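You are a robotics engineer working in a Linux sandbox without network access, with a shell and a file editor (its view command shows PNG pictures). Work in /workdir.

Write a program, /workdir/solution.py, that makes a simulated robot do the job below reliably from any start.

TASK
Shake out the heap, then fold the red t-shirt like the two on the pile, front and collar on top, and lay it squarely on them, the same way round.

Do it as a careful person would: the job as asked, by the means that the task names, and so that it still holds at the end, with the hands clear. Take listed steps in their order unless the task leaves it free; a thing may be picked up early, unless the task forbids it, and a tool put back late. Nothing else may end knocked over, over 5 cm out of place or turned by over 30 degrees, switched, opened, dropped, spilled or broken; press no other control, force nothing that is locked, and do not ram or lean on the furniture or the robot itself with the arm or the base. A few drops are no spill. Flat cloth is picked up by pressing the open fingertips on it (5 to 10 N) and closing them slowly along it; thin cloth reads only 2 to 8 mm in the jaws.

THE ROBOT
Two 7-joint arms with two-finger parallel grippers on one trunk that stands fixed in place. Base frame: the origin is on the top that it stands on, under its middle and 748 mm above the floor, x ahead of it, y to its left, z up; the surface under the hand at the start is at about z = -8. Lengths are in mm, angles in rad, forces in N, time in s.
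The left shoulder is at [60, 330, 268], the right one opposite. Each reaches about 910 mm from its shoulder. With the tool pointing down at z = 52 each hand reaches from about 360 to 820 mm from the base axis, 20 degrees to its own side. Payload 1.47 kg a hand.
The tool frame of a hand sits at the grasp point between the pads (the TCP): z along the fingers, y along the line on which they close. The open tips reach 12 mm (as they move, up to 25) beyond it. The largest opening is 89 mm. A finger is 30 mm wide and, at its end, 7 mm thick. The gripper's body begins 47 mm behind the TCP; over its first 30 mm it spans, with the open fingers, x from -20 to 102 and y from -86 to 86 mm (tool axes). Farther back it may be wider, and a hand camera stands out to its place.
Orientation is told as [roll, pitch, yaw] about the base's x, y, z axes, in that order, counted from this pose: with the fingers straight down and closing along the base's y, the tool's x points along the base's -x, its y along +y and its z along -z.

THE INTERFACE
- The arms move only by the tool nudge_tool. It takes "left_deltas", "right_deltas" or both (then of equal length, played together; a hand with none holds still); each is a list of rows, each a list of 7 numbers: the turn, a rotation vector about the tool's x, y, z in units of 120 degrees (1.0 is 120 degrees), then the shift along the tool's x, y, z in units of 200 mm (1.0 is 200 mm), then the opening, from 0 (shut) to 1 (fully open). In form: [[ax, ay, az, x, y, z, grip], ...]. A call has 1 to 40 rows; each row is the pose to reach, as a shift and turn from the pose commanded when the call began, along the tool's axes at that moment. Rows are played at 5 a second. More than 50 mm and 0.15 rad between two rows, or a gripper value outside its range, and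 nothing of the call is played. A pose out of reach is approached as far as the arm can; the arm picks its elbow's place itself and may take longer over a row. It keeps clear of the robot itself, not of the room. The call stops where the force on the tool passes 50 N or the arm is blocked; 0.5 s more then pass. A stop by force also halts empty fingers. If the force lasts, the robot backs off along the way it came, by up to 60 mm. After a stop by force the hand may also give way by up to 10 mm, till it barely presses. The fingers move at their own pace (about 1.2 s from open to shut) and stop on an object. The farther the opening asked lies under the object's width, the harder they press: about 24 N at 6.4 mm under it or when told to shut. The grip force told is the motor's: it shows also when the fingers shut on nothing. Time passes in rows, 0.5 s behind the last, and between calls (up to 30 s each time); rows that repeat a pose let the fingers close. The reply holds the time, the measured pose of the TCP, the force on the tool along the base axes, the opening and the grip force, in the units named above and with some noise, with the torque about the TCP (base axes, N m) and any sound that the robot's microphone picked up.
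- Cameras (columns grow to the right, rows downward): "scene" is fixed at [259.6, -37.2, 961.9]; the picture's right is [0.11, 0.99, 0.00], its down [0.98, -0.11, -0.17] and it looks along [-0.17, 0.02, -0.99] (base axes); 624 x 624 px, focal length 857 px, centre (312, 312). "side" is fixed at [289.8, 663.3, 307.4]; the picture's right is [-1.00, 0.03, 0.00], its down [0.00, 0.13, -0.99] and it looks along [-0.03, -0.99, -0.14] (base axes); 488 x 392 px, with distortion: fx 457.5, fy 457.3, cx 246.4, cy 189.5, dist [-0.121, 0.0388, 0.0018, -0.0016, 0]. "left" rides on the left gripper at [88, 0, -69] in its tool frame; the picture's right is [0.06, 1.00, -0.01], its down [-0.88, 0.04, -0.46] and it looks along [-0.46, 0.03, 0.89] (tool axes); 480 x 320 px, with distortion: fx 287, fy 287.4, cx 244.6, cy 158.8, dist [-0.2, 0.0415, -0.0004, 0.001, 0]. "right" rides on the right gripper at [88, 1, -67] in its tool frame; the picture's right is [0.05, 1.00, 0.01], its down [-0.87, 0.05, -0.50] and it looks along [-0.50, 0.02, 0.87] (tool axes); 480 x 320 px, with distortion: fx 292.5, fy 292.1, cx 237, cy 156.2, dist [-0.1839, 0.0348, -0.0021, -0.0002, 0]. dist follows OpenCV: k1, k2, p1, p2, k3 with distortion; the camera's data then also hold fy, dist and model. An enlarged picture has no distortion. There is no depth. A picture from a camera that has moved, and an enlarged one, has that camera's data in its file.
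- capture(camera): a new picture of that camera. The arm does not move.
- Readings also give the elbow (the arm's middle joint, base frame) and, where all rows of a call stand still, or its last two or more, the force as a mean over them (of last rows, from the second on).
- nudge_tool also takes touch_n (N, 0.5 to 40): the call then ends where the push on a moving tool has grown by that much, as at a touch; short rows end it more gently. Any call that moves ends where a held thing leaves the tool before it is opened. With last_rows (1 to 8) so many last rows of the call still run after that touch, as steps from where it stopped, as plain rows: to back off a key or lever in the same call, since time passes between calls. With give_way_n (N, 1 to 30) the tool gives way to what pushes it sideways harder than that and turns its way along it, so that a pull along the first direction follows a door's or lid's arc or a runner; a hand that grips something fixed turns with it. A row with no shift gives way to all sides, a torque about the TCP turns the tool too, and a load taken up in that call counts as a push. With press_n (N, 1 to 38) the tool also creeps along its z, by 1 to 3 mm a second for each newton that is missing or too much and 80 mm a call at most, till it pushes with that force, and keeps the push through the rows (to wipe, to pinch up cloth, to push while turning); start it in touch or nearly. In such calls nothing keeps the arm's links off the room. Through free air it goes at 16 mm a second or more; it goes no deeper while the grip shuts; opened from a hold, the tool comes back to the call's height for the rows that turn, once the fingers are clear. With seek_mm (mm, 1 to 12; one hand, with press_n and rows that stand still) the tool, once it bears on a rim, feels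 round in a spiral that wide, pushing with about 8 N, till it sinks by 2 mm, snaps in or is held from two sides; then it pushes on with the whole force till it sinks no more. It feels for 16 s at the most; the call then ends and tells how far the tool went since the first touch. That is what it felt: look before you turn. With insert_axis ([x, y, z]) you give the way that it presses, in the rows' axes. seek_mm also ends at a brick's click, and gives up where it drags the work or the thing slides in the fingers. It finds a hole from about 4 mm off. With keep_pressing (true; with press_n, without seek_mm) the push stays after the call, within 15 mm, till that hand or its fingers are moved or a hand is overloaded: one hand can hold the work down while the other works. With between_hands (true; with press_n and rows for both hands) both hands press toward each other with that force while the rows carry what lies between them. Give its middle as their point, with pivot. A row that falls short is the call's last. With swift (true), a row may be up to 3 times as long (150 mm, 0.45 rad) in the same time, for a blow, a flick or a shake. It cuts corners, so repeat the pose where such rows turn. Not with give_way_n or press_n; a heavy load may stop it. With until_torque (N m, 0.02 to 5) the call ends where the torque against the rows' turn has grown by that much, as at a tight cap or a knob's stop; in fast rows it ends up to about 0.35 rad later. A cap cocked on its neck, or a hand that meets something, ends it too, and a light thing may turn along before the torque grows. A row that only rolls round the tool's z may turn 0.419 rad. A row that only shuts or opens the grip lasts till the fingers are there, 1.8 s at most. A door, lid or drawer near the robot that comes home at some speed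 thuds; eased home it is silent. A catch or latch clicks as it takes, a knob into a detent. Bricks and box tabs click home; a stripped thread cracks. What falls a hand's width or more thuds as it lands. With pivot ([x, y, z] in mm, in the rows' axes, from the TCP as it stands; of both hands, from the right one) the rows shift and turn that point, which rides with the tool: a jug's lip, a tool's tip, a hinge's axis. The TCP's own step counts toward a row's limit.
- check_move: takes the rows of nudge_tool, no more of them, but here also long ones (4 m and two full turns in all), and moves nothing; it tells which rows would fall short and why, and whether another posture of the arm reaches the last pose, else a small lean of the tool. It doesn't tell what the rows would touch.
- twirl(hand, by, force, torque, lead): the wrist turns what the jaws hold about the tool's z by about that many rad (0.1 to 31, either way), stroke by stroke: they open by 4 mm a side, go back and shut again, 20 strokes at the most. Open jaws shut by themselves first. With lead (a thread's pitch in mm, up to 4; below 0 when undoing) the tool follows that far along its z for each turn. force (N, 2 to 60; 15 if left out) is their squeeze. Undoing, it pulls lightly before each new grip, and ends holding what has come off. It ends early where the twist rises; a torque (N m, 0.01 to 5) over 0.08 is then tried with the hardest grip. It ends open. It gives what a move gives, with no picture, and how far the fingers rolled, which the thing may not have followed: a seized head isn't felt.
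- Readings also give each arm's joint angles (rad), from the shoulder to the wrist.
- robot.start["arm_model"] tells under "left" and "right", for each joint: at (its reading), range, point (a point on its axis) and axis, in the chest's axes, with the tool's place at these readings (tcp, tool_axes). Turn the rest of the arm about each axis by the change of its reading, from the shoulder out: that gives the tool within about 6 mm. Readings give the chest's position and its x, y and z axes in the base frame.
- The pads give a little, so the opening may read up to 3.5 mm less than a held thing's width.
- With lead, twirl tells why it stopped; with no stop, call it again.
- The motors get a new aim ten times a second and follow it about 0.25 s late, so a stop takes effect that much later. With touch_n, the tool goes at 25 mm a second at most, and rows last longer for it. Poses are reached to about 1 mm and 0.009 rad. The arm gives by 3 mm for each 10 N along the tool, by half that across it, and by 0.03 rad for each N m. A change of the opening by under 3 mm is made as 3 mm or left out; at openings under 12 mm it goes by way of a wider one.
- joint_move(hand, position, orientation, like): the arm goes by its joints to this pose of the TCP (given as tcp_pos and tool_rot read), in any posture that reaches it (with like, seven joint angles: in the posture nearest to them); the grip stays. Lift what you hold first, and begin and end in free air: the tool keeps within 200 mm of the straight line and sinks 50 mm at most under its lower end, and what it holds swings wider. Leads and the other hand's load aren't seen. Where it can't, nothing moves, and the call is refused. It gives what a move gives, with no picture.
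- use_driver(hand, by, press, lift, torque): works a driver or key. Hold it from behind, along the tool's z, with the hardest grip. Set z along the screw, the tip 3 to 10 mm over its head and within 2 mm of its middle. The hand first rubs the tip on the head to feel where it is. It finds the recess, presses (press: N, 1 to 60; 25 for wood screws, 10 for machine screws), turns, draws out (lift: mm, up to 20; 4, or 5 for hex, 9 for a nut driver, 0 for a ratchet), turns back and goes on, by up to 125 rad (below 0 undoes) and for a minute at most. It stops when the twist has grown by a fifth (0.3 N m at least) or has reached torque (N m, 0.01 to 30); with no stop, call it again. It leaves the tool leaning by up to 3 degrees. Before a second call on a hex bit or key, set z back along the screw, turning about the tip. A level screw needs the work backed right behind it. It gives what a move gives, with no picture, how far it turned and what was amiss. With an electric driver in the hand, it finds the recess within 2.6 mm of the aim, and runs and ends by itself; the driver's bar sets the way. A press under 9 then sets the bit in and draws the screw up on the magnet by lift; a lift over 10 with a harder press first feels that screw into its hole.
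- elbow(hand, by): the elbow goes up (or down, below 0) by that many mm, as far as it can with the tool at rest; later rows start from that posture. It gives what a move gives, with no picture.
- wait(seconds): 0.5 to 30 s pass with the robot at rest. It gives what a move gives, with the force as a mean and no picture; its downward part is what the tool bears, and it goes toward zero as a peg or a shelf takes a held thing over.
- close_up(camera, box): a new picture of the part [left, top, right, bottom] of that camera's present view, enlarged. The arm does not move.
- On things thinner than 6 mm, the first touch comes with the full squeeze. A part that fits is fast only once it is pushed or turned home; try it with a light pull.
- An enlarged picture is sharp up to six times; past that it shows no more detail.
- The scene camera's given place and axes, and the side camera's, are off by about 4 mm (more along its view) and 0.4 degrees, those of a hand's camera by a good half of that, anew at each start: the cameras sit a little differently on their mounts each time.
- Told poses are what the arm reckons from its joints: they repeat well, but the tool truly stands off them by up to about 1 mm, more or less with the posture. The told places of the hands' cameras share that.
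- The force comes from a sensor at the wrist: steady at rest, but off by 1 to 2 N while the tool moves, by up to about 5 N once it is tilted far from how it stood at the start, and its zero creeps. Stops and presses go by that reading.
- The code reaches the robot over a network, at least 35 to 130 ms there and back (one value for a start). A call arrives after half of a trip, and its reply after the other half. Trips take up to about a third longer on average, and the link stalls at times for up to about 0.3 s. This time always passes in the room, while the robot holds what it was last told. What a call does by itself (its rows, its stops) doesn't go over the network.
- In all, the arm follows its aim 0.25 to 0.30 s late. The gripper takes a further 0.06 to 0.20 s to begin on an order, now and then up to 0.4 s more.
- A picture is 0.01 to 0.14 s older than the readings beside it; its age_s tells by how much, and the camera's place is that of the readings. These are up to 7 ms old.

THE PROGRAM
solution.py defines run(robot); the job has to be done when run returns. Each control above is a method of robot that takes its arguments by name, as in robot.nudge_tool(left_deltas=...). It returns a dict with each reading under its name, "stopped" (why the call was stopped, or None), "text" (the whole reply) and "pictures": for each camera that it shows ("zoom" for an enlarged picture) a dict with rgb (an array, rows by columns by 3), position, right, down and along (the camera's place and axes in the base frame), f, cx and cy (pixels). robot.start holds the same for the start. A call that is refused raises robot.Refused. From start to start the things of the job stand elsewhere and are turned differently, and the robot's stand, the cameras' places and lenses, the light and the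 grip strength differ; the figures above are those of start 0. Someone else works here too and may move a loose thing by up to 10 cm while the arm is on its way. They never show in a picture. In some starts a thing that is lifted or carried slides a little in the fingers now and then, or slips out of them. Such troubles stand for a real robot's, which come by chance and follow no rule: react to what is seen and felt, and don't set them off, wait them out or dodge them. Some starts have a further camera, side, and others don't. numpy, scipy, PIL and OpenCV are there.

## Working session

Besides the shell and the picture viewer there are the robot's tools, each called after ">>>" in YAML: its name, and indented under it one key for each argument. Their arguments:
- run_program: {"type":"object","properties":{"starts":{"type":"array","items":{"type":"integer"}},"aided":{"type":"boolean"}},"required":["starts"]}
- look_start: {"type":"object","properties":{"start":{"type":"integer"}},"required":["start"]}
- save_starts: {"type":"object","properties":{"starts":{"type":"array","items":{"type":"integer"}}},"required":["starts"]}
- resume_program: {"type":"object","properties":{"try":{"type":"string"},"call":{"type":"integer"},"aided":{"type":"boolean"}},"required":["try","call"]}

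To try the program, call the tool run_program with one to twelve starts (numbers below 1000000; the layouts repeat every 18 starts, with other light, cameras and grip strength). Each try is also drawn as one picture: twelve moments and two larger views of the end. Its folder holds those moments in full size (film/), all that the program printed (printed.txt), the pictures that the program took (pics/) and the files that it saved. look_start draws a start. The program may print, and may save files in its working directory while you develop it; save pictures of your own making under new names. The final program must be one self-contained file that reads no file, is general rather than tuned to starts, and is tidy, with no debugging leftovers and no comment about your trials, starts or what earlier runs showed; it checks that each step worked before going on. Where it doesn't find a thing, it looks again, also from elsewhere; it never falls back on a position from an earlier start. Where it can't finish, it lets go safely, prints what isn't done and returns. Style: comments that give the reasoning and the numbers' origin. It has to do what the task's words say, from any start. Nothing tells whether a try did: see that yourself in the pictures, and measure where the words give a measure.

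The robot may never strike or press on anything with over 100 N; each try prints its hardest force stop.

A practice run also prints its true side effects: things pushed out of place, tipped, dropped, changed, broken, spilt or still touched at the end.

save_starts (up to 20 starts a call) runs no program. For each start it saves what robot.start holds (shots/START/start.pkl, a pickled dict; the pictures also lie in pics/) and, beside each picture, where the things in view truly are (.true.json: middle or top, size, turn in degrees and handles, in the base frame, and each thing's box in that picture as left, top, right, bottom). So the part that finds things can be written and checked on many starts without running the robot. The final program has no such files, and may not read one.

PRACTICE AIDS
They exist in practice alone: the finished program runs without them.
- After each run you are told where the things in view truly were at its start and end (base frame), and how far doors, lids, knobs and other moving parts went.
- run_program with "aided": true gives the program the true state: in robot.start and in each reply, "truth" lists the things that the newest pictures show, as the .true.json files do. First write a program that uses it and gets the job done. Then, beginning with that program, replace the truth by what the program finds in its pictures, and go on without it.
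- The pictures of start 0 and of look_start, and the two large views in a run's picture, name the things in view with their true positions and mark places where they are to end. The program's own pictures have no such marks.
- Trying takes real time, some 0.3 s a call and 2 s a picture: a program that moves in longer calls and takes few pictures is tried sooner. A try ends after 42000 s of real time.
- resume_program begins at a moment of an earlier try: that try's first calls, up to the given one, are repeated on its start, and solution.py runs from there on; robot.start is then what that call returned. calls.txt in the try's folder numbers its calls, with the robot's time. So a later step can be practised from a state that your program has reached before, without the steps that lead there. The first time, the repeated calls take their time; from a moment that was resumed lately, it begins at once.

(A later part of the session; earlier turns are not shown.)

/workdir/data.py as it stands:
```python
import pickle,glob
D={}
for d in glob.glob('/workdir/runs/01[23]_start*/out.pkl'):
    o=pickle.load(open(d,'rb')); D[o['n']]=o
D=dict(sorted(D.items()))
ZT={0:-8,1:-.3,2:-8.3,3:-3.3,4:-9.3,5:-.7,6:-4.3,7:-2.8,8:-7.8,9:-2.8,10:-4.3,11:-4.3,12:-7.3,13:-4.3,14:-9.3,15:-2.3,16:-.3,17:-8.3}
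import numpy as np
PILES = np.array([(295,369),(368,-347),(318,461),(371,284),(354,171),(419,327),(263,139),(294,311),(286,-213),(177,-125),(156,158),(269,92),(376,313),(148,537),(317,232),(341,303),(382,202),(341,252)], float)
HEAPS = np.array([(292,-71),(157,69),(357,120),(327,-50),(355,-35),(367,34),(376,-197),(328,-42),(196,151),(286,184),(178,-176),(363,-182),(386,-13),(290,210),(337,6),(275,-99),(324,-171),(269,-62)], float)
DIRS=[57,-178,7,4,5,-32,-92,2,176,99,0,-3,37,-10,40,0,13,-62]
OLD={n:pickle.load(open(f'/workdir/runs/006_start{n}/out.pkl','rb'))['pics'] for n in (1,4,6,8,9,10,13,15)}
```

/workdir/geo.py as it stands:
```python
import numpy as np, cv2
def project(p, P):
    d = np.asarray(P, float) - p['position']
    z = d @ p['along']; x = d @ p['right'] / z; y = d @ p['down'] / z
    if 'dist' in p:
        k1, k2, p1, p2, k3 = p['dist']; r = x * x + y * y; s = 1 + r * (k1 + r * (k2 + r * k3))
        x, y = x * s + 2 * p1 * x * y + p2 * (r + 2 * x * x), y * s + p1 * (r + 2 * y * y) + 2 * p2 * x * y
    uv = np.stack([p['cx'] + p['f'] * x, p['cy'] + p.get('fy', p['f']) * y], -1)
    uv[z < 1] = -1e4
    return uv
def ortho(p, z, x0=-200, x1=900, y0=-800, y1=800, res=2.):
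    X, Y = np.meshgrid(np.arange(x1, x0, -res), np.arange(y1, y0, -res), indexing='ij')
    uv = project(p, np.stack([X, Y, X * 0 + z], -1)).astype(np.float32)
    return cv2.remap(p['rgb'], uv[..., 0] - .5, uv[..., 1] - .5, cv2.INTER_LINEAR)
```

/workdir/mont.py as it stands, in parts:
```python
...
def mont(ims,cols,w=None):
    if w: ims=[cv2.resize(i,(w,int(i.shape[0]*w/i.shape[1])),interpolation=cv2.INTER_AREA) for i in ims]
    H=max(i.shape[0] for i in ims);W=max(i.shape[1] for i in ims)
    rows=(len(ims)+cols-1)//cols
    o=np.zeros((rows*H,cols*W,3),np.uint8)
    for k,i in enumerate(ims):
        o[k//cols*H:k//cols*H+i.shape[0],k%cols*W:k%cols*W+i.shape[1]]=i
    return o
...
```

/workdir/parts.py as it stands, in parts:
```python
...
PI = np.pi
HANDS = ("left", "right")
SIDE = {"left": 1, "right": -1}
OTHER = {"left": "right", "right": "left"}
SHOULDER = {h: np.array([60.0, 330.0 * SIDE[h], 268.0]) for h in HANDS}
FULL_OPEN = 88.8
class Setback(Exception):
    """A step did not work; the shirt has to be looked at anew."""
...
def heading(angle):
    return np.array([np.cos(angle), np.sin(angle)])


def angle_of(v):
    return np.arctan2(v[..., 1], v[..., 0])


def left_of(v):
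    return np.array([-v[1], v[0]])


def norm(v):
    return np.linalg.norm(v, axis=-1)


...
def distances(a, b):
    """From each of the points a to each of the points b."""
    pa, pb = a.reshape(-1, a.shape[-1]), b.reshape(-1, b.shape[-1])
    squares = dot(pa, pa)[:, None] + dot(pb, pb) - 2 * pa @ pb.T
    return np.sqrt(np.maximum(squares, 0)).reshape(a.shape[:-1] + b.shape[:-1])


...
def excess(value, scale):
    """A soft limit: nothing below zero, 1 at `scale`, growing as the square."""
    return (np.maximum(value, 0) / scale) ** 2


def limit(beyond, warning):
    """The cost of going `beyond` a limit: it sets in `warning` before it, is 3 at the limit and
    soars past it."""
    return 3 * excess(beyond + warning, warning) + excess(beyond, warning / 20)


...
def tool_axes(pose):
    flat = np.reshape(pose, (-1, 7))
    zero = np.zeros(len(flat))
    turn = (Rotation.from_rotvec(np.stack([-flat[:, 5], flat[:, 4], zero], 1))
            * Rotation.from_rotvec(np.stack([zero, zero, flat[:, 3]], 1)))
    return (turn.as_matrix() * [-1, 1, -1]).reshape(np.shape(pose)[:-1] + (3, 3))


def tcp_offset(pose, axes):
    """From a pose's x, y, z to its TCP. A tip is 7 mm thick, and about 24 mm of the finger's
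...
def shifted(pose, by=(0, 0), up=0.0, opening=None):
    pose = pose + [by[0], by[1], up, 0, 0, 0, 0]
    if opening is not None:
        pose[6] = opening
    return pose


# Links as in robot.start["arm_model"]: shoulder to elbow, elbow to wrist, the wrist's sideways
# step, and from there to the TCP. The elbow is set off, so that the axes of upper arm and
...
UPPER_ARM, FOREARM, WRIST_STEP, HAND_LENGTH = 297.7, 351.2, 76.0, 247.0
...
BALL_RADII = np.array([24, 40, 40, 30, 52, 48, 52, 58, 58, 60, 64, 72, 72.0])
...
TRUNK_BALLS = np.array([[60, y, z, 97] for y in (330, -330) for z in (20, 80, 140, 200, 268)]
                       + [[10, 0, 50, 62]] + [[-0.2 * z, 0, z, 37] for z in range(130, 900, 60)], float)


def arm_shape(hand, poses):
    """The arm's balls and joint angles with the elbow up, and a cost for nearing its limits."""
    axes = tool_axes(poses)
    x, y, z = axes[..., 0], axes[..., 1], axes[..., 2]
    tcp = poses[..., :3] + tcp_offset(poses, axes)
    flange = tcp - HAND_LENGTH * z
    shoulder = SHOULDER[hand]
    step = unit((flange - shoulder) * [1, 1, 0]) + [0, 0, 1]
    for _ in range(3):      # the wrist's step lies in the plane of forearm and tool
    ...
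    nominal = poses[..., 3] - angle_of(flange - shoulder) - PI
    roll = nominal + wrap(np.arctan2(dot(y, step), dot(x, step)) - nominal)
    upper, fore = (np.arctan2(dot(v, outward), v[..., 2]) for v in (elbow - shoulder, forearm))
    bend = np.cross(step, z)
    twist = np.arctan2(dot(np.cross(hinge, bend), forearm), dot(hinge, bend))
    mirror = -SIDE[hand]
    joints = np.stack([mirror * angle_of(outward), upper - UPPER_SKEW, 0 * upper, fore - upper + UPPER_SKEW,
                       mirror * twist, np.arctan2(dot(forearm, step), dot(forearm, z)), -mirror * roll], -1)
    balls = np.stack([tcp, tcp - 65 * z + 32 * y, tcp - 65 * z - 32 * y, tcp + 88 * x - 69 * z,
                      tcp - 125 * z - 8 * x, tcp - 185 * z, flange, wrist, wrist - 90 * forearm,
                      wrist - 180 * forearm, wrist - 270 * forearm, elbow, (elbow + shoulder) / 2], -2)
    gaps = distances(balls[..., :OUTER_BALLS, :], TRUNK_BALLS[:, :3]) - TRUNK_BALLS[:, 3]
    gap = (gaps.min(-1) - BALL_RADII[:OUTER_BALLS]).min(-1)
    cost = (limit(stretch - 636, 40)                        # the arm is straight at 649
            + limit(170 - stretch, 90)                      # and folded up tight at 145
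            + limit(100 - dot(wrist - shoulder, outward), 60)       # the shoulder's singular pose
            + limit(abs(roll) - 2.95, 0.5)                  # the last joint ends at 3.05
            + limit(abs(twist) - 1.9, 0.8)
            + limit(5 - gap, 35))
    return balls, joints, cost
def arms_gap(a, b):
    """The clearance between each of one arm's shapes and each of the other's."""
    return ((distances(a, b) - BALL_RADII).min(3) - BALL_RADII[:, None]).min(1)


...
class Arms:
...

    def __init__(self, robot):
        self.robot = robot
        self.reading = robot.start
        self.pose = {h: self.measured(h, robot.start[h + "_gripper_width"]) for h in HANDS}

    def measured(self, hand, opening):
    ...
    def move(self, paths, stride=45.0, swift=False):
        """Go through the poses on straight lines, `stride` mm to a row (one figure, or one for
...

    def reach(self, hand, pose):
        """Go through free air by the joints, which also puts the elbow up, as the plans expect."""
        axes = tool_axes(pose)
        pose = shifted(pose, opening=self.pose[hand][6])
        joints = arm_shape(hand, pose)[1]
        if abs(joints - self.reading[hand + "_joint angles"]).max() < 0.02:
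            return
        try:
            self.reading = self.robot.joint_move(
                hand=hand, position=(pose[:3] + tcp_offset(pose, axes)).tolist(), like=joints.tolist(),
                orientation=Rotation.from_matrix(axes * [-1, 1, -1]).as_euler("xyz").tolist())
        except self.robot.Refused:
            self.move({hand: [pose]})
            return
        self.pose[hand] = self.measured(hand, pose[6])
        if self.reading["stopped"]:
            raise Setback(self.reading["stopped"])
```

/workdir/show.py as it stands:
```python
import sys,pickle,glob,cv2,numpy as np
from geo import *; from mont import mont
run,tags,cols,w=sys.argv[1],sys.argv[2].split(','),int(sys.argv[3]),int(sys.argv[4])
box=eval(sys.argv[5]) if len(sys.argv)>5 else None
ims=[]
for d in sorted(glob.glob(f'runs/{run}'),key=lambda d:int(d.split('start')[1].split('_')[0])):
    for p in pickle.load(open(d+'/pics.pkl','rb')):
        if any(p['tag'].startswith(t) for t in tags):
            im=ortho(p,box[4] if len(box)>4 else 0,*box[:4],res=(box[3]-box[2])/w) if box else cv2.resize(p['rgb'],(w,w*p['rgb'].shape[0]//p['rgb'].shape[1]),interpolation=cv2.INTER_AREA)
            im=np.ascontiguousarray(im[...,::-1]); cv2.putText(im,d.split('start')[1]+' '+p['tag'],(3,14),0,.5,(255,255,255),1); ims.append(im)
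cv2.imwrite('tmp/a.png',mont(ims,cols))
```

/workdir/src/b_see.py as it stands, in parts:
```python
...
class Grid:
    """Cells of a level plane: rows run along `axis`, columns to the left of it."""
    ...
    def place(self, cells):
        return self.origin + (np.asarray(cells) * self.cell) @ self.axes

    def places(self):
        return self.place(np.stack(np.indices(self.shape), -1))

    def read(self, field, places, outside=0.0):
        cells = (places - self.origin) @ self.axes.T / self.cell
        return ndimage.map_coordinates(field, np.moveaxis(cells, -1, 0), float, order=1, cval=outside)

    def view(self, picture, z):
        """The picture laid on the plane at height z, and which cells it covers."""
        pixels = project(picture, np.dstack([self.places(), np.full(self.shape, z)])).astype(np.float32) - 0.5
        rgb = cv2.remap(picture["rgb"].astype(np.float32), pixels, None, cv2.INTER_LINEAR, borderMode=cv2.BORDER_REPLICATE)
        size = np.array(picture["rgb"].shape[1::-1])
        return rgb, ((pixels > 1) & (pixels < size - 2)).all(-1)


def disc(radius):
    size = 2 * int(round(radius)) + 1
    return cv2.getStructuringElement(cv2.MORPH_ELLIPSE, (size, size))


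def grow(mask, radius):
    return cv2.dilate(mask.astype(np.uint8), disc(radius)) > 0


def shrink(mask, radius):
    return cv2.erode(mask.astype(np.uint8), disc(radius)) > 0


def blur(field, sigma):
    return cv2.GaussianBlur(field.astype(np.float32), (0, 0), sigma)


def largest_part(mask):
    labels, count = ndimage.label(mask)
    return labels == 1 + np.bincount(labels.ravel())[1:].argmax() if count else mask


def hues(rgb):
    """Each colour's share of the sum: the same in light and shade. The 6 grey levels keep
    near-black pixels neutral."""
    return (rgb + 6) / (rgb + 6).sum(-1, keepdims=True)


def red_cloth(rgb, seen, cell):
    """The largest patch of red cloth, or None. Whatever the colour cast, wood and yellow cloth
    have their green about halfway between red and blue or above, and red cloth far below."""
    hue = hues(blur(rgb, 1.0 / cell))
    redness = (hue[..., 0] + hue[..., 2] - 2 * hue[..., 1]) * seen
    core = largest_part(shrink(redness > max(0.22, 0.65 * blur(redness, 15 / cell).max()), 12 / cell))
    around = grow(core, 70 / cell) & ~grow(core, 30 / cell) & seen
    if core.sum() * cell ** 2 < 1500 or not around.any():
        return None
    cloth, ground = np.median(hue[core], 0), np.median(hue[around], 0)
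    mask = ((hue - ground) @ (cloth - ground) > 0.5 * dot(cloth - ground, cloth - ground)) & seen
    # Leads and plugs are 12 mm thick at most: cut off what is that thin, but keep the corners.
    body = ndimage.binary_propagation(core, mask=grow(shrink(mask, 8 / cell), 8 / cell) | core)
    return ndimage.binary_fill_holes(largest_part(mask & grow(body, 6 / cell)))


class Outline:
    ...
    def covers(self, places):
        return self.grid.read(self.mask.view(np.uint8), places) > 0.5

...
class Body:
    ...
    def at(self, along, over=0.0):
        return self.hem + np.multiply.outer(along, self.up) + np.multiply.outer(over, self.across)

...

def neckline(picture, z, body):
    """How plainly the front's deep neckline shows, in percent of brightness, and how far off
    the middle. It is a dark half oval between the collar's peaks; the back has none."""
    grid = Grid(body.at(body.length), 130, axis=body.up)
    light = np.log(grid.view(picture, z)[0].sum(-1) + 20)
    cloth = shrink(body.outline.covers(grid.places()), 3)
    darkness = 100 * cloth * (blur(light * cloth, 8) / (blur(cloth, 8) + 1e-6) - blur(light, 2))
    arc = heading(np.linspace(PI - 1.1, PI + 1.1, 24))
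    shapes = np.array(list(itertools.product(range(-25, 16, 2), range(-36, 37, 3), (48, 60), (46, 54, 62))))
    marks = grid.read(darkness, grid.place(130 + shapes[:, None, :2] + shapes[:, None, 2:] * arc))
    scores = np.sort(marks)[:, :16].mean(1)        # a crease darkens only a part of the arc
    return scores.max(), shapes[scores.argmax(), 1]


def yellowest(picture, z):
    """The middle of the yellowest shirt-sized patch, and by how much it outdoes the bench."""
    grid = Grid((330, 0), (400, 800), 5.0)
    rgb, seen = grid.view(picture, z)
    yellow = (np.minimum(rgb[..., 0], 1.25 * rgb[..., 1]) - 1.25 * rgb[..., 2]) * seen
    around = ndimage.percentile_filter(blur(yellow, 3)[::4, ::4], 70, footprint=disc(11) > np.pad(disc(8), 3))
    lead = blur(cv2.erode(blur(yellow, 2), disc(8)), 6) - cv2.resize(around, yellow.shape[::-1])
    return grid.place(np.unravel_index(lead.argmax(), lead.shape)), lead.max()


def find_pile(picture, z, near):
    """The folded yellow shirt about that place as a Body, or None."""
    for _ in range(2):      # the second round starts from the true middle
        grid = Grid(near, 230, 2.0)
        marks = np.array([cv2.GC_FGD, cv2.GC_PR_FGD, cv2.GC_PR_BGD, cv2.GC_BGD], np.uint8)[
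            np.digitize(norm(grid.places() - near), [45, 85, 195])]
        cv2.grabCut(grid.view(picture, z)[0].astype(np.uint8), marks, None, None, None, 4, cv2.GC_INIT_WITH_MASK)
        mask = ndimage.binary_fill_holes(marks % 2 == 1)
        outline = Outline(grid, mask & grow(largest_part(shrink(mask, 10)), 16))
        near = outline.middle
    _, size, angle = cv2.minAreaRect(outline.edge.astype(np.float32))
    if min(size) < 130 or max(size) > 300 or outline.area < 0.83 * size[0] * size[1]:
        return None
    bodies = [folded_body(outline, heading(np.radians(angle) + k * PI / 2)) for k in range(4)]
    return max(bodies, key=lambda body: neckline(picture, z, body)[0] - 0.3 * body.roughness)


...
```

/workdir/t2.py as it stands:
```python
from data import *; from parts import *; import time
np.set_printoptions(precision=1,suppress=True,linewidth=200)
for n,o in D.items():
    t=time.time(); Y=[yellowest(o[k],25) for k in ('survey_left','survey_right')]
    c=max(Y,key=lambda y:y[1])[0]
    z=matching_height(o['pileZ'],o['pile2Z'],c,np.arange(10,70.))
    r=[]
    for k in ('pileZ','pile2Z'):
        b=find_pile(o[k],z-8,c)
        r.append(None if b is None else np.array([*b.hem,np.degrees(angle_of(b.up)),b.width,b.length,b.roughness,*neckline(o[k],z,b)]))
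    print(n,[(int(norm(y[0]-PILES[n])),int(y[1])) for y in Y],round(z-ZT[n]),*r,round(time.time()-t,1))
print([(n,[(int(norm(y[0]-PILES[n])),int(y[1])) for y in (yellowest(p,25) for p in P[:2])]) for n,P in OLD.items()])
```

```bash
cd /workdir && sed -i 's/    return np.array(\[np.cos(angle), np.sin(angle)\])/    return np.stack([np.cos(angle), np.sin(angle)], -1)/' src/a_head.py && cat src/a_head.py src/b_see.py src/c_arm.py > parts.py; python3 t2.py
```

```text
0 [(10, 62), (20, 51)] 34 [235.2 272.6  59.6 178.2 217.5   4.1   8.    3. ] [235.3 273.6  59.9 178.1 218.5   5.    8.    0. ] 0.7
1 [(669, 29), (14, 40)] 35 [ 475.8 -335.5 -174.8  178.   218.5    4.9    7.6    3. ] [ 475.4 -338.3 -174.9  178.6  217.5    5.7    7.4   -3. ] 0.7
2 [(8, 77), (397, 3)] 34 [207.8 444.7  10.  178.5 218.5   4.9   8.    3. ] [207.9 448.4   9.6 180.2 218.5   5.4   7.8   0. ] 0.8
3 [(6, 54), (8, 49)] 29 [263.2 266.2   8.3 178.  217.5   4.9   7.8   3. ] [264.4 268.5   8.5 178.3 219.5   7.4   7.3  -3. ] 0.7
4 [(9, 44), (14, 40)] 35 [248.4 158.4   8.6 178.3 218.5   4.9   8.1   0. ] [247.3 161.8   8.2 179.5 218.5   5.2   7.5   0. ] 0.7
5 [(5, 69), (8, 62)] 35 [323.6 385.3 -30.3 176.9 217.5   4.8   7.9   3. ] [325.3 387.9 -30.7 178.1 216.5   4.9   7.8   0. ] 0.7
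6 [(8, 81), (2, 101)] 35 [267.1 251.3 -91.1 176.4 217.5   4.8   8.    0. ] [268.2 252.4 -90.9 177.2 218.5   4.9   7.6   0. ] 0.7
7 [(5, 103), (21, 78)] 27 [185.2 304.5   5.4 178.5 218.5   4.5   7.9   0. ] [185.9 291.7  11.4 168.  226.5  17.7   7.8  -9. ] 0.7
8 [(22, 41), (11, 34)] 34 [ 392.7 -226.5  173.8  178.4  218.5    4.5    8.     0. ] [ 393.5 -229.3  173.7  179.4  219.5    5.     7.9   -3. ] 0.7
10 [(14, 18), (406, 36)] 32 None None 1.0
11 [(4, 47), (14, 40)] 38 [155.6 102.   -4.4 178.7 219.5   4.7   8.    0. ] [155.5 105.   -4.3 179.1 219.5   5.2   8.1  -3. ] 0.7
12 [(6, 81), (17, 74)] 33 [289.  243.8  38.1 177.5 218.5   4.8   7.9   3. ] [288.2 245.8  38.  178.6 219.5   4.9   7.9   0. ] 0.7
13 [(881, 27), (1383, 8)] 14 None None 13.1
14 [(7, 52), (17, 57)] 32 [234.3 161.6  41.8 176.7 215.5   4.8   8.1   0. ] [232.8 164.   41.  176.7 214.5   5.    8.1   0. ] 0.7
15 [(11, 63), (6, 64)] 33 [228.5 300.3   2.9 179.  220.5   4.9   8.2   3. ] [228.5 304.5   2.6 180.9 219.5   5.4   8.   -3. ] 0.7
16 [(7, 70), (10, 64)] 41 [277.  172.2  17.3 178.  219.5   4.6   8.4   3. ] [276.2 175.1  17.5 179.6 218.5   5.3   8.2  -3. ] 0.7
17 [(10, 86), (8, 78)] 30 [291.7 346.9 -62.8 177.6 218.5   4.8   8.1   3. ] [292.2 347.5 -62.7 177.8 218.5   4.    8.2   0. ] 0.7
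[(1, [(216, 17), (7, 46)]), (4, [(9, 38), (19, 37)]), (6, [(11, 47), (16, 48)]), (8, [(9, 53), (14, 63)]), (9, [(12, 77), (5, 69)]), (10, [(588, 32), (52, 16)]), (13, [(18, 40), (379, 38)]), (15, [(9, 41), (204, 12)])]
numpy/lib/_function_base_impl.py:3065: RuntimeWarning: invalid value encountered in divide
  c /= stddev[:, None]
```

```bash
cd /workdir && cat > tmp/room.py <<'E'
def far_edge(picture, z):
    """The bench's far edge as (normal, distance). The grain runs along the bench, so it gives
    the direction; the edge is the first line along it that no longer has the wood's colour."""
    def lines(angle):
        grid = Grid(560 * heading(angle), (320, 260), 4.0, heading(angle))
        rgb, seen = grid.view(picture, z)
        return np.median(np.log(rgb * seen[..., None] + 8), 1)

    angle = max(np.radians(np.arange(-25, 25.1, 0.5)),
                key=lambda a: np.minimum(abs(np.diff(lines(a), axis=0)), 0.08).sum())
    colours = lines(angle)
    for row in range(55, len(colours)):
        wood = colours[row - 28:row - 3]
        middle = np.median(wood, 0)
        change = colours[row] - middle
        if np.ptp(change) > 0.1 or abs(change.mean()) > 0.1 + abs(wood - middle).mean(1).max():
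            break
    return heading(angle), 240.0 + 4 * row


def bare_bench(picture, z, grid):
    """Which cells the picture shows to be bare wood. The grid's columns run along the grain."""
    rgb, seen = grid.view(picture, z)
    colour = np.log(blur(rgb, 0.7) + 8)
    middle = seen & (norm((grid.places() - (330, 0)) / (180, 400)) < 1)
    tint = blur(colour, 1.5) - np.median(colour[middle], 0)
    wooden = seen & (np.ptp(tint, axis=-1) < 0.27) & (abs(tint.mean(-1) + 0.15) < 0.5)
    # Leads are too thin to show their colour, but they interrupt the grain.
    odd = norm(colour - ndimage.median_filter(colour, (1, 13, 1)))
    usual = np.median(odd[middle])
    thin = ndimage.binary_propagation(odd > 0.1 + 3 * usual, np.ones((3, 3)), odd > 0.04 + 2.5 * usual)
    labels, _ = ndimage.label(thin | ~wooden, np.ones((3, 3)))
    return (labels == 0) | (np.bincount(labels.ravel())[labels] < 10)
E
cat > t3.py <<'E'
from data import *; from parts import *; import time; from mont import mont
exec(open('tmp/room.py').read())
ims=[]
for n,o in D.items():
    t=time.time(); P=[o['survey_left'],o['survey_right']]; E=[far_edge(p,ZT[n]) for p in P]
    g=Grid((330,0),(450,760),4.,E[0][0]); B=[bare_bench(p,ZT[n],g) for p in P]
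    print(n,[(round(np.degrees(angle_of(a)),1),d) for a,d in E],round(time.time()-t,1),end=' | ')
    a,sa=g.view(P[0],0); b,sb=g.view(P[1],0); y=g.places()[...,1]
    im=np.where((y>0)[...,None],a*sa[...,None],b*sb[...,None]); im[~(B[0]|B[1])]=im[~(B[0]|B[1])]*.4+[0,60,150]
    for a,d in E: im[abs(g.places()@a-d)<2.5]=255
    im=im.astype(np.uint8)[::-1,::-1,::-1].copy(); cv2.putText(im,str(n),(3,14),0,.5,(255,255,255),1); ims.append(im)
cv2.imwrite('tmp/a.png',mont(ims[:16],4))
E
python3 t3.py | sed 's/np.float64//g'
```

```text
0 [((4.0), 668.0), ((4.0), 668.0)] 0.5 | 1 [((-1.0), 616.0), ((-1.0), 616.0)] 0.5 | 2 [((-5.0), 724.0), ((-5.0), 728.0)] 0.5 | 3 [((-1.0), 736.0), ((-0.5), 752.0)] 0.5 | 4 [((-0.5), 460.0), ((-2.5), 460.0)] 0.5 | 5 [((-8.0), 460.0), ((-8.0), 460.0)] 0.5 | 6 [((-7.0), 752.0), ((-6.0), 492.0)] 0.5 | 7 [((2.5), 712.0), ((2.0), 716.0)] 0.5 | 8 [((-1.0), 592.0), ((-2.0), 588.0)] 0.5 | 10 [((5.0), 568.0), ((4.0), 568.0)] 0.5 | 11 [((-3.5), 732.0), ((-3.5), 476.0)] 0.5 | 12 [((4.5), 460.0), ((4.5), 460.0)] 0.5 | 13 [((-4.5), 584.0), ((-2.5), 592.0)] 0.5 | 14 [((-9.5), 704.0), ((-8.5), 460.0)] 0.5 | 15 [((0.0), 652.0), ((-0.5), 656.0)] 0.5 | 16 [((0.5), 460.0), ((1.0), 460.0)] 0.5 | 17 [((3.0), 664.0), ((3.5), 676.0)] 0.5 | 
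```

View /workdir/tmp/a.png

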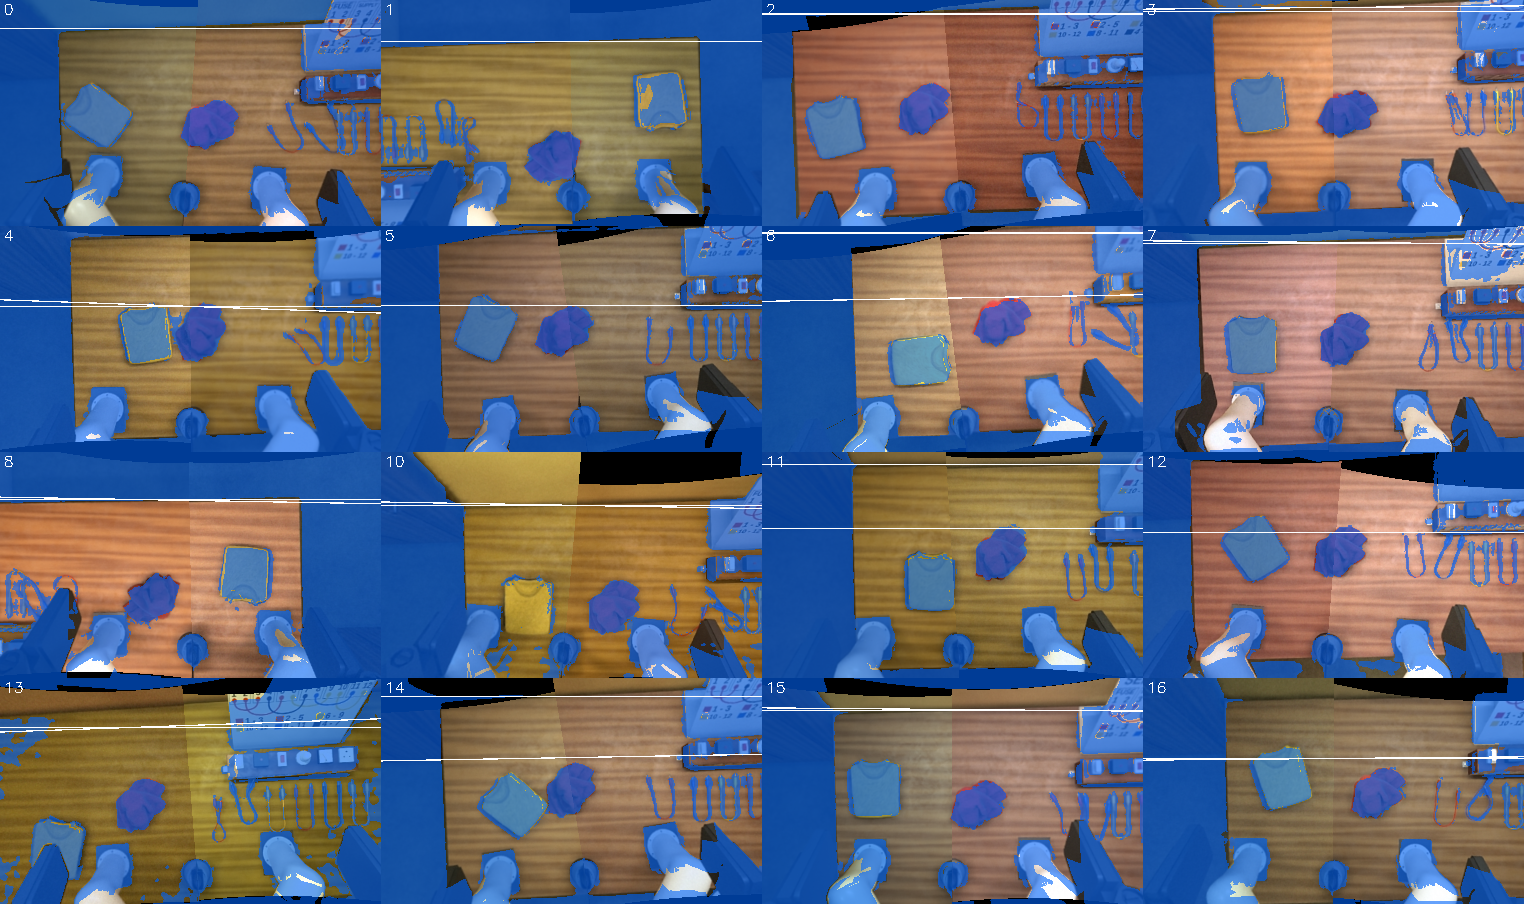

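```bash
cd /workdir && python3 show.py '009_start39' hang165_left,laid1_rightZ 2 480 && cp tmp/a.png tmp/b.png && python3 - <<'E'
import cv2,numpy as np
from data import *
cv2.imwrite('tmp/a.png',np.hstack([cv2.imread('tmp/b.png'),D[1]['heapZ']['rgb'][...,::-1]]))
E
grep -h -i "touch_n\|span\|stretch" e[1-3].py | cut -c1-200 | head; grep -h -i "span\|stretch" runs/00[2-7]*/printed.txt | cut -c1-220 | head -14
```

```text
    b.go('touch', right=([c[0] + 170, c[1] - 60, 0], None, None), touch_n=3, step=5)
```

View /workdir/tmp/a.png

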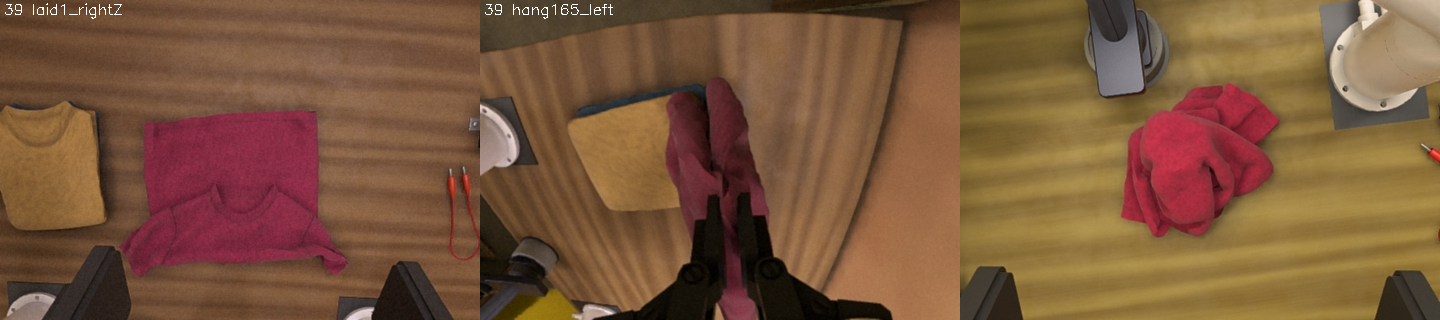

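```bash
cd /workdir
python3 - <<'E'
s=open('src/b_see.py').read()
s=s.replace('''def red_cloth(rgb, seen, cell):
    """The largest patch of red cloth, or None. Whatever the colour cast, wood and yellow cloth
    have their green about halfway between red and blue or above, and red cloth far below."""
    hue = hues(blur(rgb, 1.0 / cell))
    redness = (hue[..., 0] + hue[..., 2] - 2 * hue[..., 1]) * seen
    core = largest_part(shrink(redness > max(0.22, 0.65 * blur(redness, 15 / cell).max()), 12 / cell))
''','''def redness(rgb):
    """Whatever the colour cast, wood and yellow cloth have their green about halfway between
    red and blue or above, and red cloth far below."""
    return hues(rgb) @ [1, -2, 1]


def yellowness(rgb):
    """Wood may have nearly the yellow cloth's hue, but is darker and paler."""
    return np.minimum(rgb[..., 0], 1.25 * rgb[..., 1]) - 1.25 * rgb[..., 2]


def red_cloth(rgb, seen, cell):
    """The largest patch of red cloth, or None."""
    rgb = blur(rgb, 1.0 / cell)
    hue, red = hues(rgb), redness(rgb) * seen
    core = largest_part(shrink(red > max(0.22, 0.65 * blur(red, 15 / cell).max()), 12 / cell))
''')
a=s.index('def yellowest'); b=s.index('def find_pile')
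s=s[:a]+'''def yellowest(grid, rgb, seen):
    """By how much the yellowest shirt-sized patch outdoes a ring round it, and where it is."""
    yellow = blur(yellowness(rgb) * seen, 10 / grid.cell)
    every = int(20 / grid.cell)
    around = ndimage.percentile_filter(yellow[::every, ::every], 85, footprint=disc(11) > np.pad(disc(8), 3))
    lead = blur(cv2.erode(yellow, disc(40 / grid.cell)), 30 / grid.cell) - cv2.resize(around, yellow.shape[::-1])
    return lead.max(), grid.place(np.unravel_index(lead.argmax(), lead.shape))


'''+s[b:]
s=s.replace('''    return max(bodies, key=lambda body: neckline(picture, z, body)[0] - 0.3 * body.roughness)
''','''    pile = max(bodies, key=lambda body: neckline(picture, z, body)[0] - 0.3 * body.roughness)
    return pile if pile.roughness < 11 and neckline(picture, z, pile)[0] > NECKLINE_SHOWS else None
''').replace('''def neckline(picture''','''NECKLINE_SHOWS = 3.0        # grain and creases score up to about 2


def neckline(picture''')
s+='''def drift(picture, z, outline, middle, half, tint):
    """How far the part of an outline round `middle` has been moved, as a hand's camera sees it
    from close by. It is zero unless another place fits its edge far better."""
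    cell, span = 3.0, 37        # things get moved by 100 mm at most
    rgb, seen = Grid(middle, half + span * cell, cell).view(picture, z)
    seen &= ~grow(rgb.max(-1) < 0.5 * np.percentile(rgb.max(-1), 80), 2)      # the black fingers
    if tint is not redness:
        seen &= ~grow(redness(rgb) > 0.3, 2)                                  # the shirt in them
    cloth = outline.covers(Grid(middle, half, cell).places())
    contrast, shown = 0.0, True
    for sign, band in ((1, shrink(cloth, 2) & ~shrink(cloth, 8)), (-1, grow(cloth, 8) & ~grow(cloth, 2))):
        total, count = (cv2.matchTemplate(field.astype(np.float32), band.astype(np.float32), cv2.TM_CCORR)
                        for field in (tint(rgb) * seen, seen))
        contrast, shown = contrast + sign * total / (count + 1), shown & (count > 0.3 * band.sum())
    best = np.unravel_index((contrast * shown).argmax(), shown.shape)
    moved = shown[span, span] and contrast[span, span] < 0.5 * contrast[best]
    return (np.array(best) - span) * cell * moved


# ---------------------------------------------------------------- the bench

def bare_wood(grid, rgb, seen):
    """Which cells are bare bench. Its grain runs roughly along the grid's rows."""
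    colour = np.log(blur(rgb, 0.7) + 8)
    ahead = seen & (norm((grid.places() - (330, 0)) / (180, 400)) < 1)
    tint = blur(colour, 1.5) - np.median(colour[ahead], 0)
    wooden = seen & (np.ptp(tint, axis=-1) < 0.27) & (abs(tint.mean(-1) + 0.2) < 0.55)
    # Leads are too thin to show their colour, but they interrupt the grain.
    odd = norm(colour - ndimage.median_filter(colour, (1, 13, 1)))
    noise = np.median(odd[ahead])
    thin = ndimage.binary_propagation(odd > 0.1 + 3 * noise, np.ones((3, 3)), odd > 0.04 + 2.5 * noise)
    labels, _ = ndimage.label(thin | ~wooden, np.ones((3, 3)))
    return shrink((labels == 0) | (np.bincount(labels.ravel())[labels] < 10), 1)


def far_edge(grid, views):
    """The bench's far edge as (normal, distance), from pairs of colours and bare cells: the
    first straight line across at which the wood ends or its colour steps."""
    places = grid.places()
    found = []
    for ahead in heading(np.radians(np.arange(-20, 20.1, 0.5))):
        colours, shares = [], []
        for rgb, bare in views:
            use = bare & (abs(places @ left_of(ahead)) < 260)
            rows = np.clip(places[use] @ ahead / grid.cell, 0, 219).astype(int)
            count = np.bincount(rows, minlength=220)
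            colours.append(np.stack([np.bincount(rows, c, 220) for c in np.log(rgb[use] + 8).T], 1)
                           / np.maximum(count, 1)[:, None])
            shares.append(ndimage.uniform_filter1d(count * grid.cell / 520, 3))
        colour, share = np.mean(colours, 0), np.min(shares, 0)
        for row in range(int(480 / grid.cell), 215):
            wood = colour[row - 40:row - 3] - np.median(colour[row - 25:row - 3], 0)
            change = colour[row] - np.median(colour[row - 25:row - 3], 0)
            if share[row] < 0.1 or np.ptp(change) > 0.1 or abs(change.mean()) > 0.08 + abs(wood.mean(1)).max():
                break
        sharpness = np.minimum(abs(np.diff(colour[60:row + 3], axis=0)), 0.2).mean()     # of grain and edge
        found.append((sharpness, ahead, row * grid.cell))
    return max(found, key=lambda item: item[0])[1:]


class Room:
    """What the arms and the shirt have to keep clear of. There may be a wall at the bench's far
    edge, and one right behind the robot's feet."""

    def __init__(self):
        self.grid = Grid((350, 0), (480, 900), 4.0)
        self.level = 0.0                                # the robot stands on the bench
        self.ahead, self.depth = heading(0.0), 560.0    # no farther than the hands are at first
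        self.heights = self.margins = np.zeros(self.grid.shape)
        self.pile, self.pile_top = None, None

    def on_bench(self, places):
        return places @ self.ahead < self.depth

    def survey(self, pictures):
        grid, places = self.grid, self.grid.places()
        shown = [grid.view(picture, self.level) for picture in pictures]
        views = [(rgb, bare_wood(grid, rgb, seen)) for rgb, seen in shown]
        self.ahead, self.depth = far_edge(grid, views)
        free = np.any([bare for _, bare in views], 0)
        for rgb, seen in shown:
            shirt = red_cloth(rgb, seen & self.on_bench(places) & ndimage.binary_fill_holes(grow(free, 20)), grid.cell)
            if shirt is not None:
                free |= grow(shirt, 24 / grid.cell)     # with its shadow
        # Without depth, take a thing to be twice as high as it is wide, up to a chart's height.
        things = ~free & self.on_bench(places) & (places[..., 0] > 300)
        self.heights = cv2.dilate(np.minimum(270, 4 * grid.cell * ndimage.distance_transform_edt(things)), disc(10))
        feet = (norm(places) < 60) | (abs(abs(places) - (60, 330)).max(-1) < 72)
        self.margins = grid.cell * sum(sign * ndimage.distance_transform_edt(cells) for sign, cells in (
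            (1, free & ~feet & self.on_bench(places)), (-1, ~free | feet | ~self.on_bench(places))))

    def margin(self, places):
        """How far each place lies inside the free part of the bench."""
        pile = self.pile
        off = places - pile.at(pile.length / 2)
        beyond = abs(np.stack([off @ pile.up, off @ pile.across], -1)) - (pile.length / 2 + 5, pile.width / 2 + 8)
        return np.minimum(self.grid.read(self.margins, places, -99),
                          norm(np.maximum(beyond, 0)) + np.minimum(beyond.max(-1), 0))

    def cost(self, balls, spare=0.0):
        ahead = (balls[..., :2] @ self.ahead + BALL_RADII).max(-1) + spare + 5 - self.depth
        behind = -150 - (balls[..., 0] - BALL_RADII).min(-1)
        under = (self.grid.read(self.heights, balls[..., :2]) + BALL_RADII - balls[..., 2])[..., 3:].max(-1)
        return limit(ahead, 30) + limit(behind, 30) + excess(under, 40)


'''
open('src/b_see.py','w').write(s)

s=open('src/c_arm.py').read()
s=s.replace("+ [[10, 0, 50, 62]] +","+ [[10, 0, 50, 62], [60, 0, 55, 35]]\n                       +")
old=s[s.index("    balls = np.stack([tcp, tcp - 65"):s.index("    gaps = distances(balls")]
s=s.replace(old,"    balls = arm_balls(hand, elbow, forearm, wrist, tcp, x, y, z)\n")
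s=s.replace('''def arm_shape(hand, poses):''','''def arm_balls(hand, elbow, forearm, wrist, tcp, x, y, z):
    return np.stack([tcp, tcp - 65 * z + 32 * y, tcp - 65 * z - 32 * y, tcp + 88 * x - 69 * z,
                     tcp - 125 * z - 8 * x, tcp - 185 * z, tcp - HAND_LENGTH * z, wrist, wrist - 90 * forearm,
                     wrist - 180 * forearm, wrist - 270 * forearm, elbow, (elbow + SHOULDER[hand]) / 2], -2)


def arm_shape(hand, poses):''')
s=s.replace('''    def __init__(self, robot):
        self.robot = robot
        self.reading''','''    def __init__(self, robot, room):
        self.robot, self.room = robot, room
        self.reading''')
s=s[:s.index("    def reach(self, hand, pose):")]+'''    def swing(self, hand, first, last):
        """The arm's balls on the joints' straight way between two postures."""
        model = self.robot.start["arm_model"][hand]
        angles = np.linspace(first, last, 12) - model["at"]
        points = np.tile(np.array([*model["point"], model["tcp"]]) + [0, 0, SHOULDER[hand][2]], (12, 1, 1))
        axes = np.tile(np.array([*model["axis"], *model["tool_axes"]], float), (12, 1, 1))
        for k in range(7):
            turn = Rotation.from_rotvec(-axes[:, k] * angles[:, [k]]).as_matrix()
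            points[:, k + 1:] = (points[:, k + 1:] - points[:, [k]]) @ turn + points[:, [k]]
            axes[:, k + 1:] = axes[:, k + 1:] @ turn
        return arm_balls(hand, points[:, 3], -SIDE[hand] * axes[:, 4], points[:, 5], points[:, 7],
                         axes[:, 7], axes[:, 8], axes[:, 9])

    def route(self, hand, pose):
        """A cost and the poses by which the joints get there. Their way bulges, so a stretched
        or folded arm may have to take a middling posture before it swings round."""
        now, other = (self.reading[h + "_joint angles"] for h in (hand, OTHER[hand]))
        obstacle = self.swing(OTHER[hand], other, other)[:1]
        bearings = -SIDE[hand] * np.array([now[0] + now[2], arm_shape(hand, pose)[1][0]])
        routes = []
        for poses in [[pose]] + [[resting(hand, bearing), pose] for bearing in [*np.clip(bearings, -1, 1), 0.0]]:
            joints = [now] + [arm_shape(hand, p)[1] for p in poses]
            balls = np.concatenate([self.swing(hand, a, b) for a, b in zip(joints, joints[1:])])
            cost = self.room.cost(balls) + limit(-arms_gap(balls, obstacle)[:, 0], 35)
            routes.append((cost.max() + 3 * len(poses), poses))
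        return min(routes, key=lambda item: item[0])

    def reach(self, goals):
        """Go through free air by the joints, which also puts the elbows up, as the plans expect."""
        goals = {hand: shifted(pose, opening=self.pose[hand][6]) for hand, pose in goals.items()}
        while goals:
            hand = min(goals, key=lambda h: self.route(h, goals[h])[0])
            for pose in self.route(hand, goals.pop(hand))[1]:
                axes, joints = tool_axes(pose), arm_shape(hand, pose)[1]
                if abs(joints - self.reading[hand + "_joint angles"]).max() < 0.02:
                    continue
                try:
                    self.reading = self.robot.joint_move(
                        hand=hand, position=(pose[:3] + tcp_offset(pose, axes)).tolist(), like=joints.tolist(),
                        orientation=Rotation.from_matrix(axes * [-1, 1, -1]).as_euler("xyz").tolist())
                except self.robot.Refused:
                    self.move({hand: [pose]})
                    continue
                self.pose[hand] = self.measured(hand, pose[6])
                if self.reading["stopped"]:
                    raise Setback(self.reading["stopped"])
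'''
s=s.replace('''# Links as in''','''def resting(hand, bearing):
    """A pose in the middle of all the joints' ranges, at that bearing from the shoulder."""
    return np.array([*(SHOULDER[hand][:2] + 320 * heading(bearing)), 380, PI + bearing, 0, 0, FULL_OPEN])


PARKED = {hand: resting(hand, 0.75 * SIDE[hand]) for hand in HANDS}     # out of the other's view

# Links as in''')
s=s.replace("[[resting(hand, bearing), pose] for","[[shifted(resting(hand, bearing), opening=pose[6]), pose]\n                                for")
open('src/c_arm.py','w').write(s+'\n\n')
E
cat src/a_head.py src/b_see.py src/c_arm.py > parts.py; cat > t3.py <<'E'
from data import *; from parts import *; import time; from mont import mont
ims=[]; RO={}
for n,o in list(D.items())+[(9,None)]:
    t=time.time(); P=[o['survey_left'],o['survey_right']] if o else OLD[9][:2]; r=Room(); r.level=-5; r.survey(P); g=r.grid
    Y=[]
    for p in P:
        rgb,seen=g.view(p,25); Y.append(yellowest(g,rgb,seen&r.on_bench(g.places())))
    r.pile=find_pile(o['pileZ'] if o else P[1],ZT[n]+27,PILES[n]); r.pile_top=ZT[n]+35; r.level=ZT[n]; RO[n]=r
    print(n,round(float(np.degrees(angle_of(r.ahead))),1),r.depth,[(int(s),int(norm(c-PILES[n]))) for s,c in Y],end=' | ')
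    a,sa=g.view(P[0],0); b,sb=g.view(P[1],0); y=g.places()[...,1]; m=r.margin(g.places())<0
    im=np.where((y>0)[...,None],a*sa[...,None],b*sb[...,None]); im[m]=im[m]*.5+[0,30,110]; im[...,1]=np.maximum(im[...,1],r.heights*.9)
    im=im.astype(np.uint8)[::-1,420:30:-1,::-1].copy(); cv2.putText(im,str(n),(3,14),0,.5,(255,255,255),1); ims.append(im)
cv2.imwrite('tmp/a.png',mont([ims[i] for i in (0,2,4,7,9,11,12,17)],4)); pickle.dump(RO,open('tmp/rooms.pkl','wb'))
E
python3 t3.py
```

```text
0 3.5 676.0 [(60, 9), (50, 21)] | 1 -3.5 636.0 [(24, 13), (38, 7)] | 2 -5.5 724.0 [(76, 8), (0, 496)] | 3 -1.0 736.0 [(52, 9), (48, 6)] | 4 0.0 736.0 [(40, 6), (37, 8)] | 5 -8.5 748.0 [(67, 7), (61, 9)] | 6 -7.0 752.0 [(76, 7), (100, 5)] | 7 3.0 712.0 [(102, 9), (77, 22)] | 8 -2.5 592.0 [(38, 21), (30, 13)] | 10 4.0 564.0 [(15, 11), (2, 31)] | 11 -4.5 724.0 [(44, 5), (39, 11)] | 12 4.0 748.0 [(79, 11), (72, 20)] | 13 -4.5 660.0 [(3, 964), (1, 420)] | 14 -9.0 700.0 [(49, 8), (55, 15)] | 15 -0.5 648.0 [(62, 11), (63, 8)] | 16 0.0 696.0 [(69, 8), (63, 13)] | 17 2.5 660.0 [(84, 10), (78, 8)] | 9 -5.0 628.0 [(76, 9), (68, 7)] | 
```

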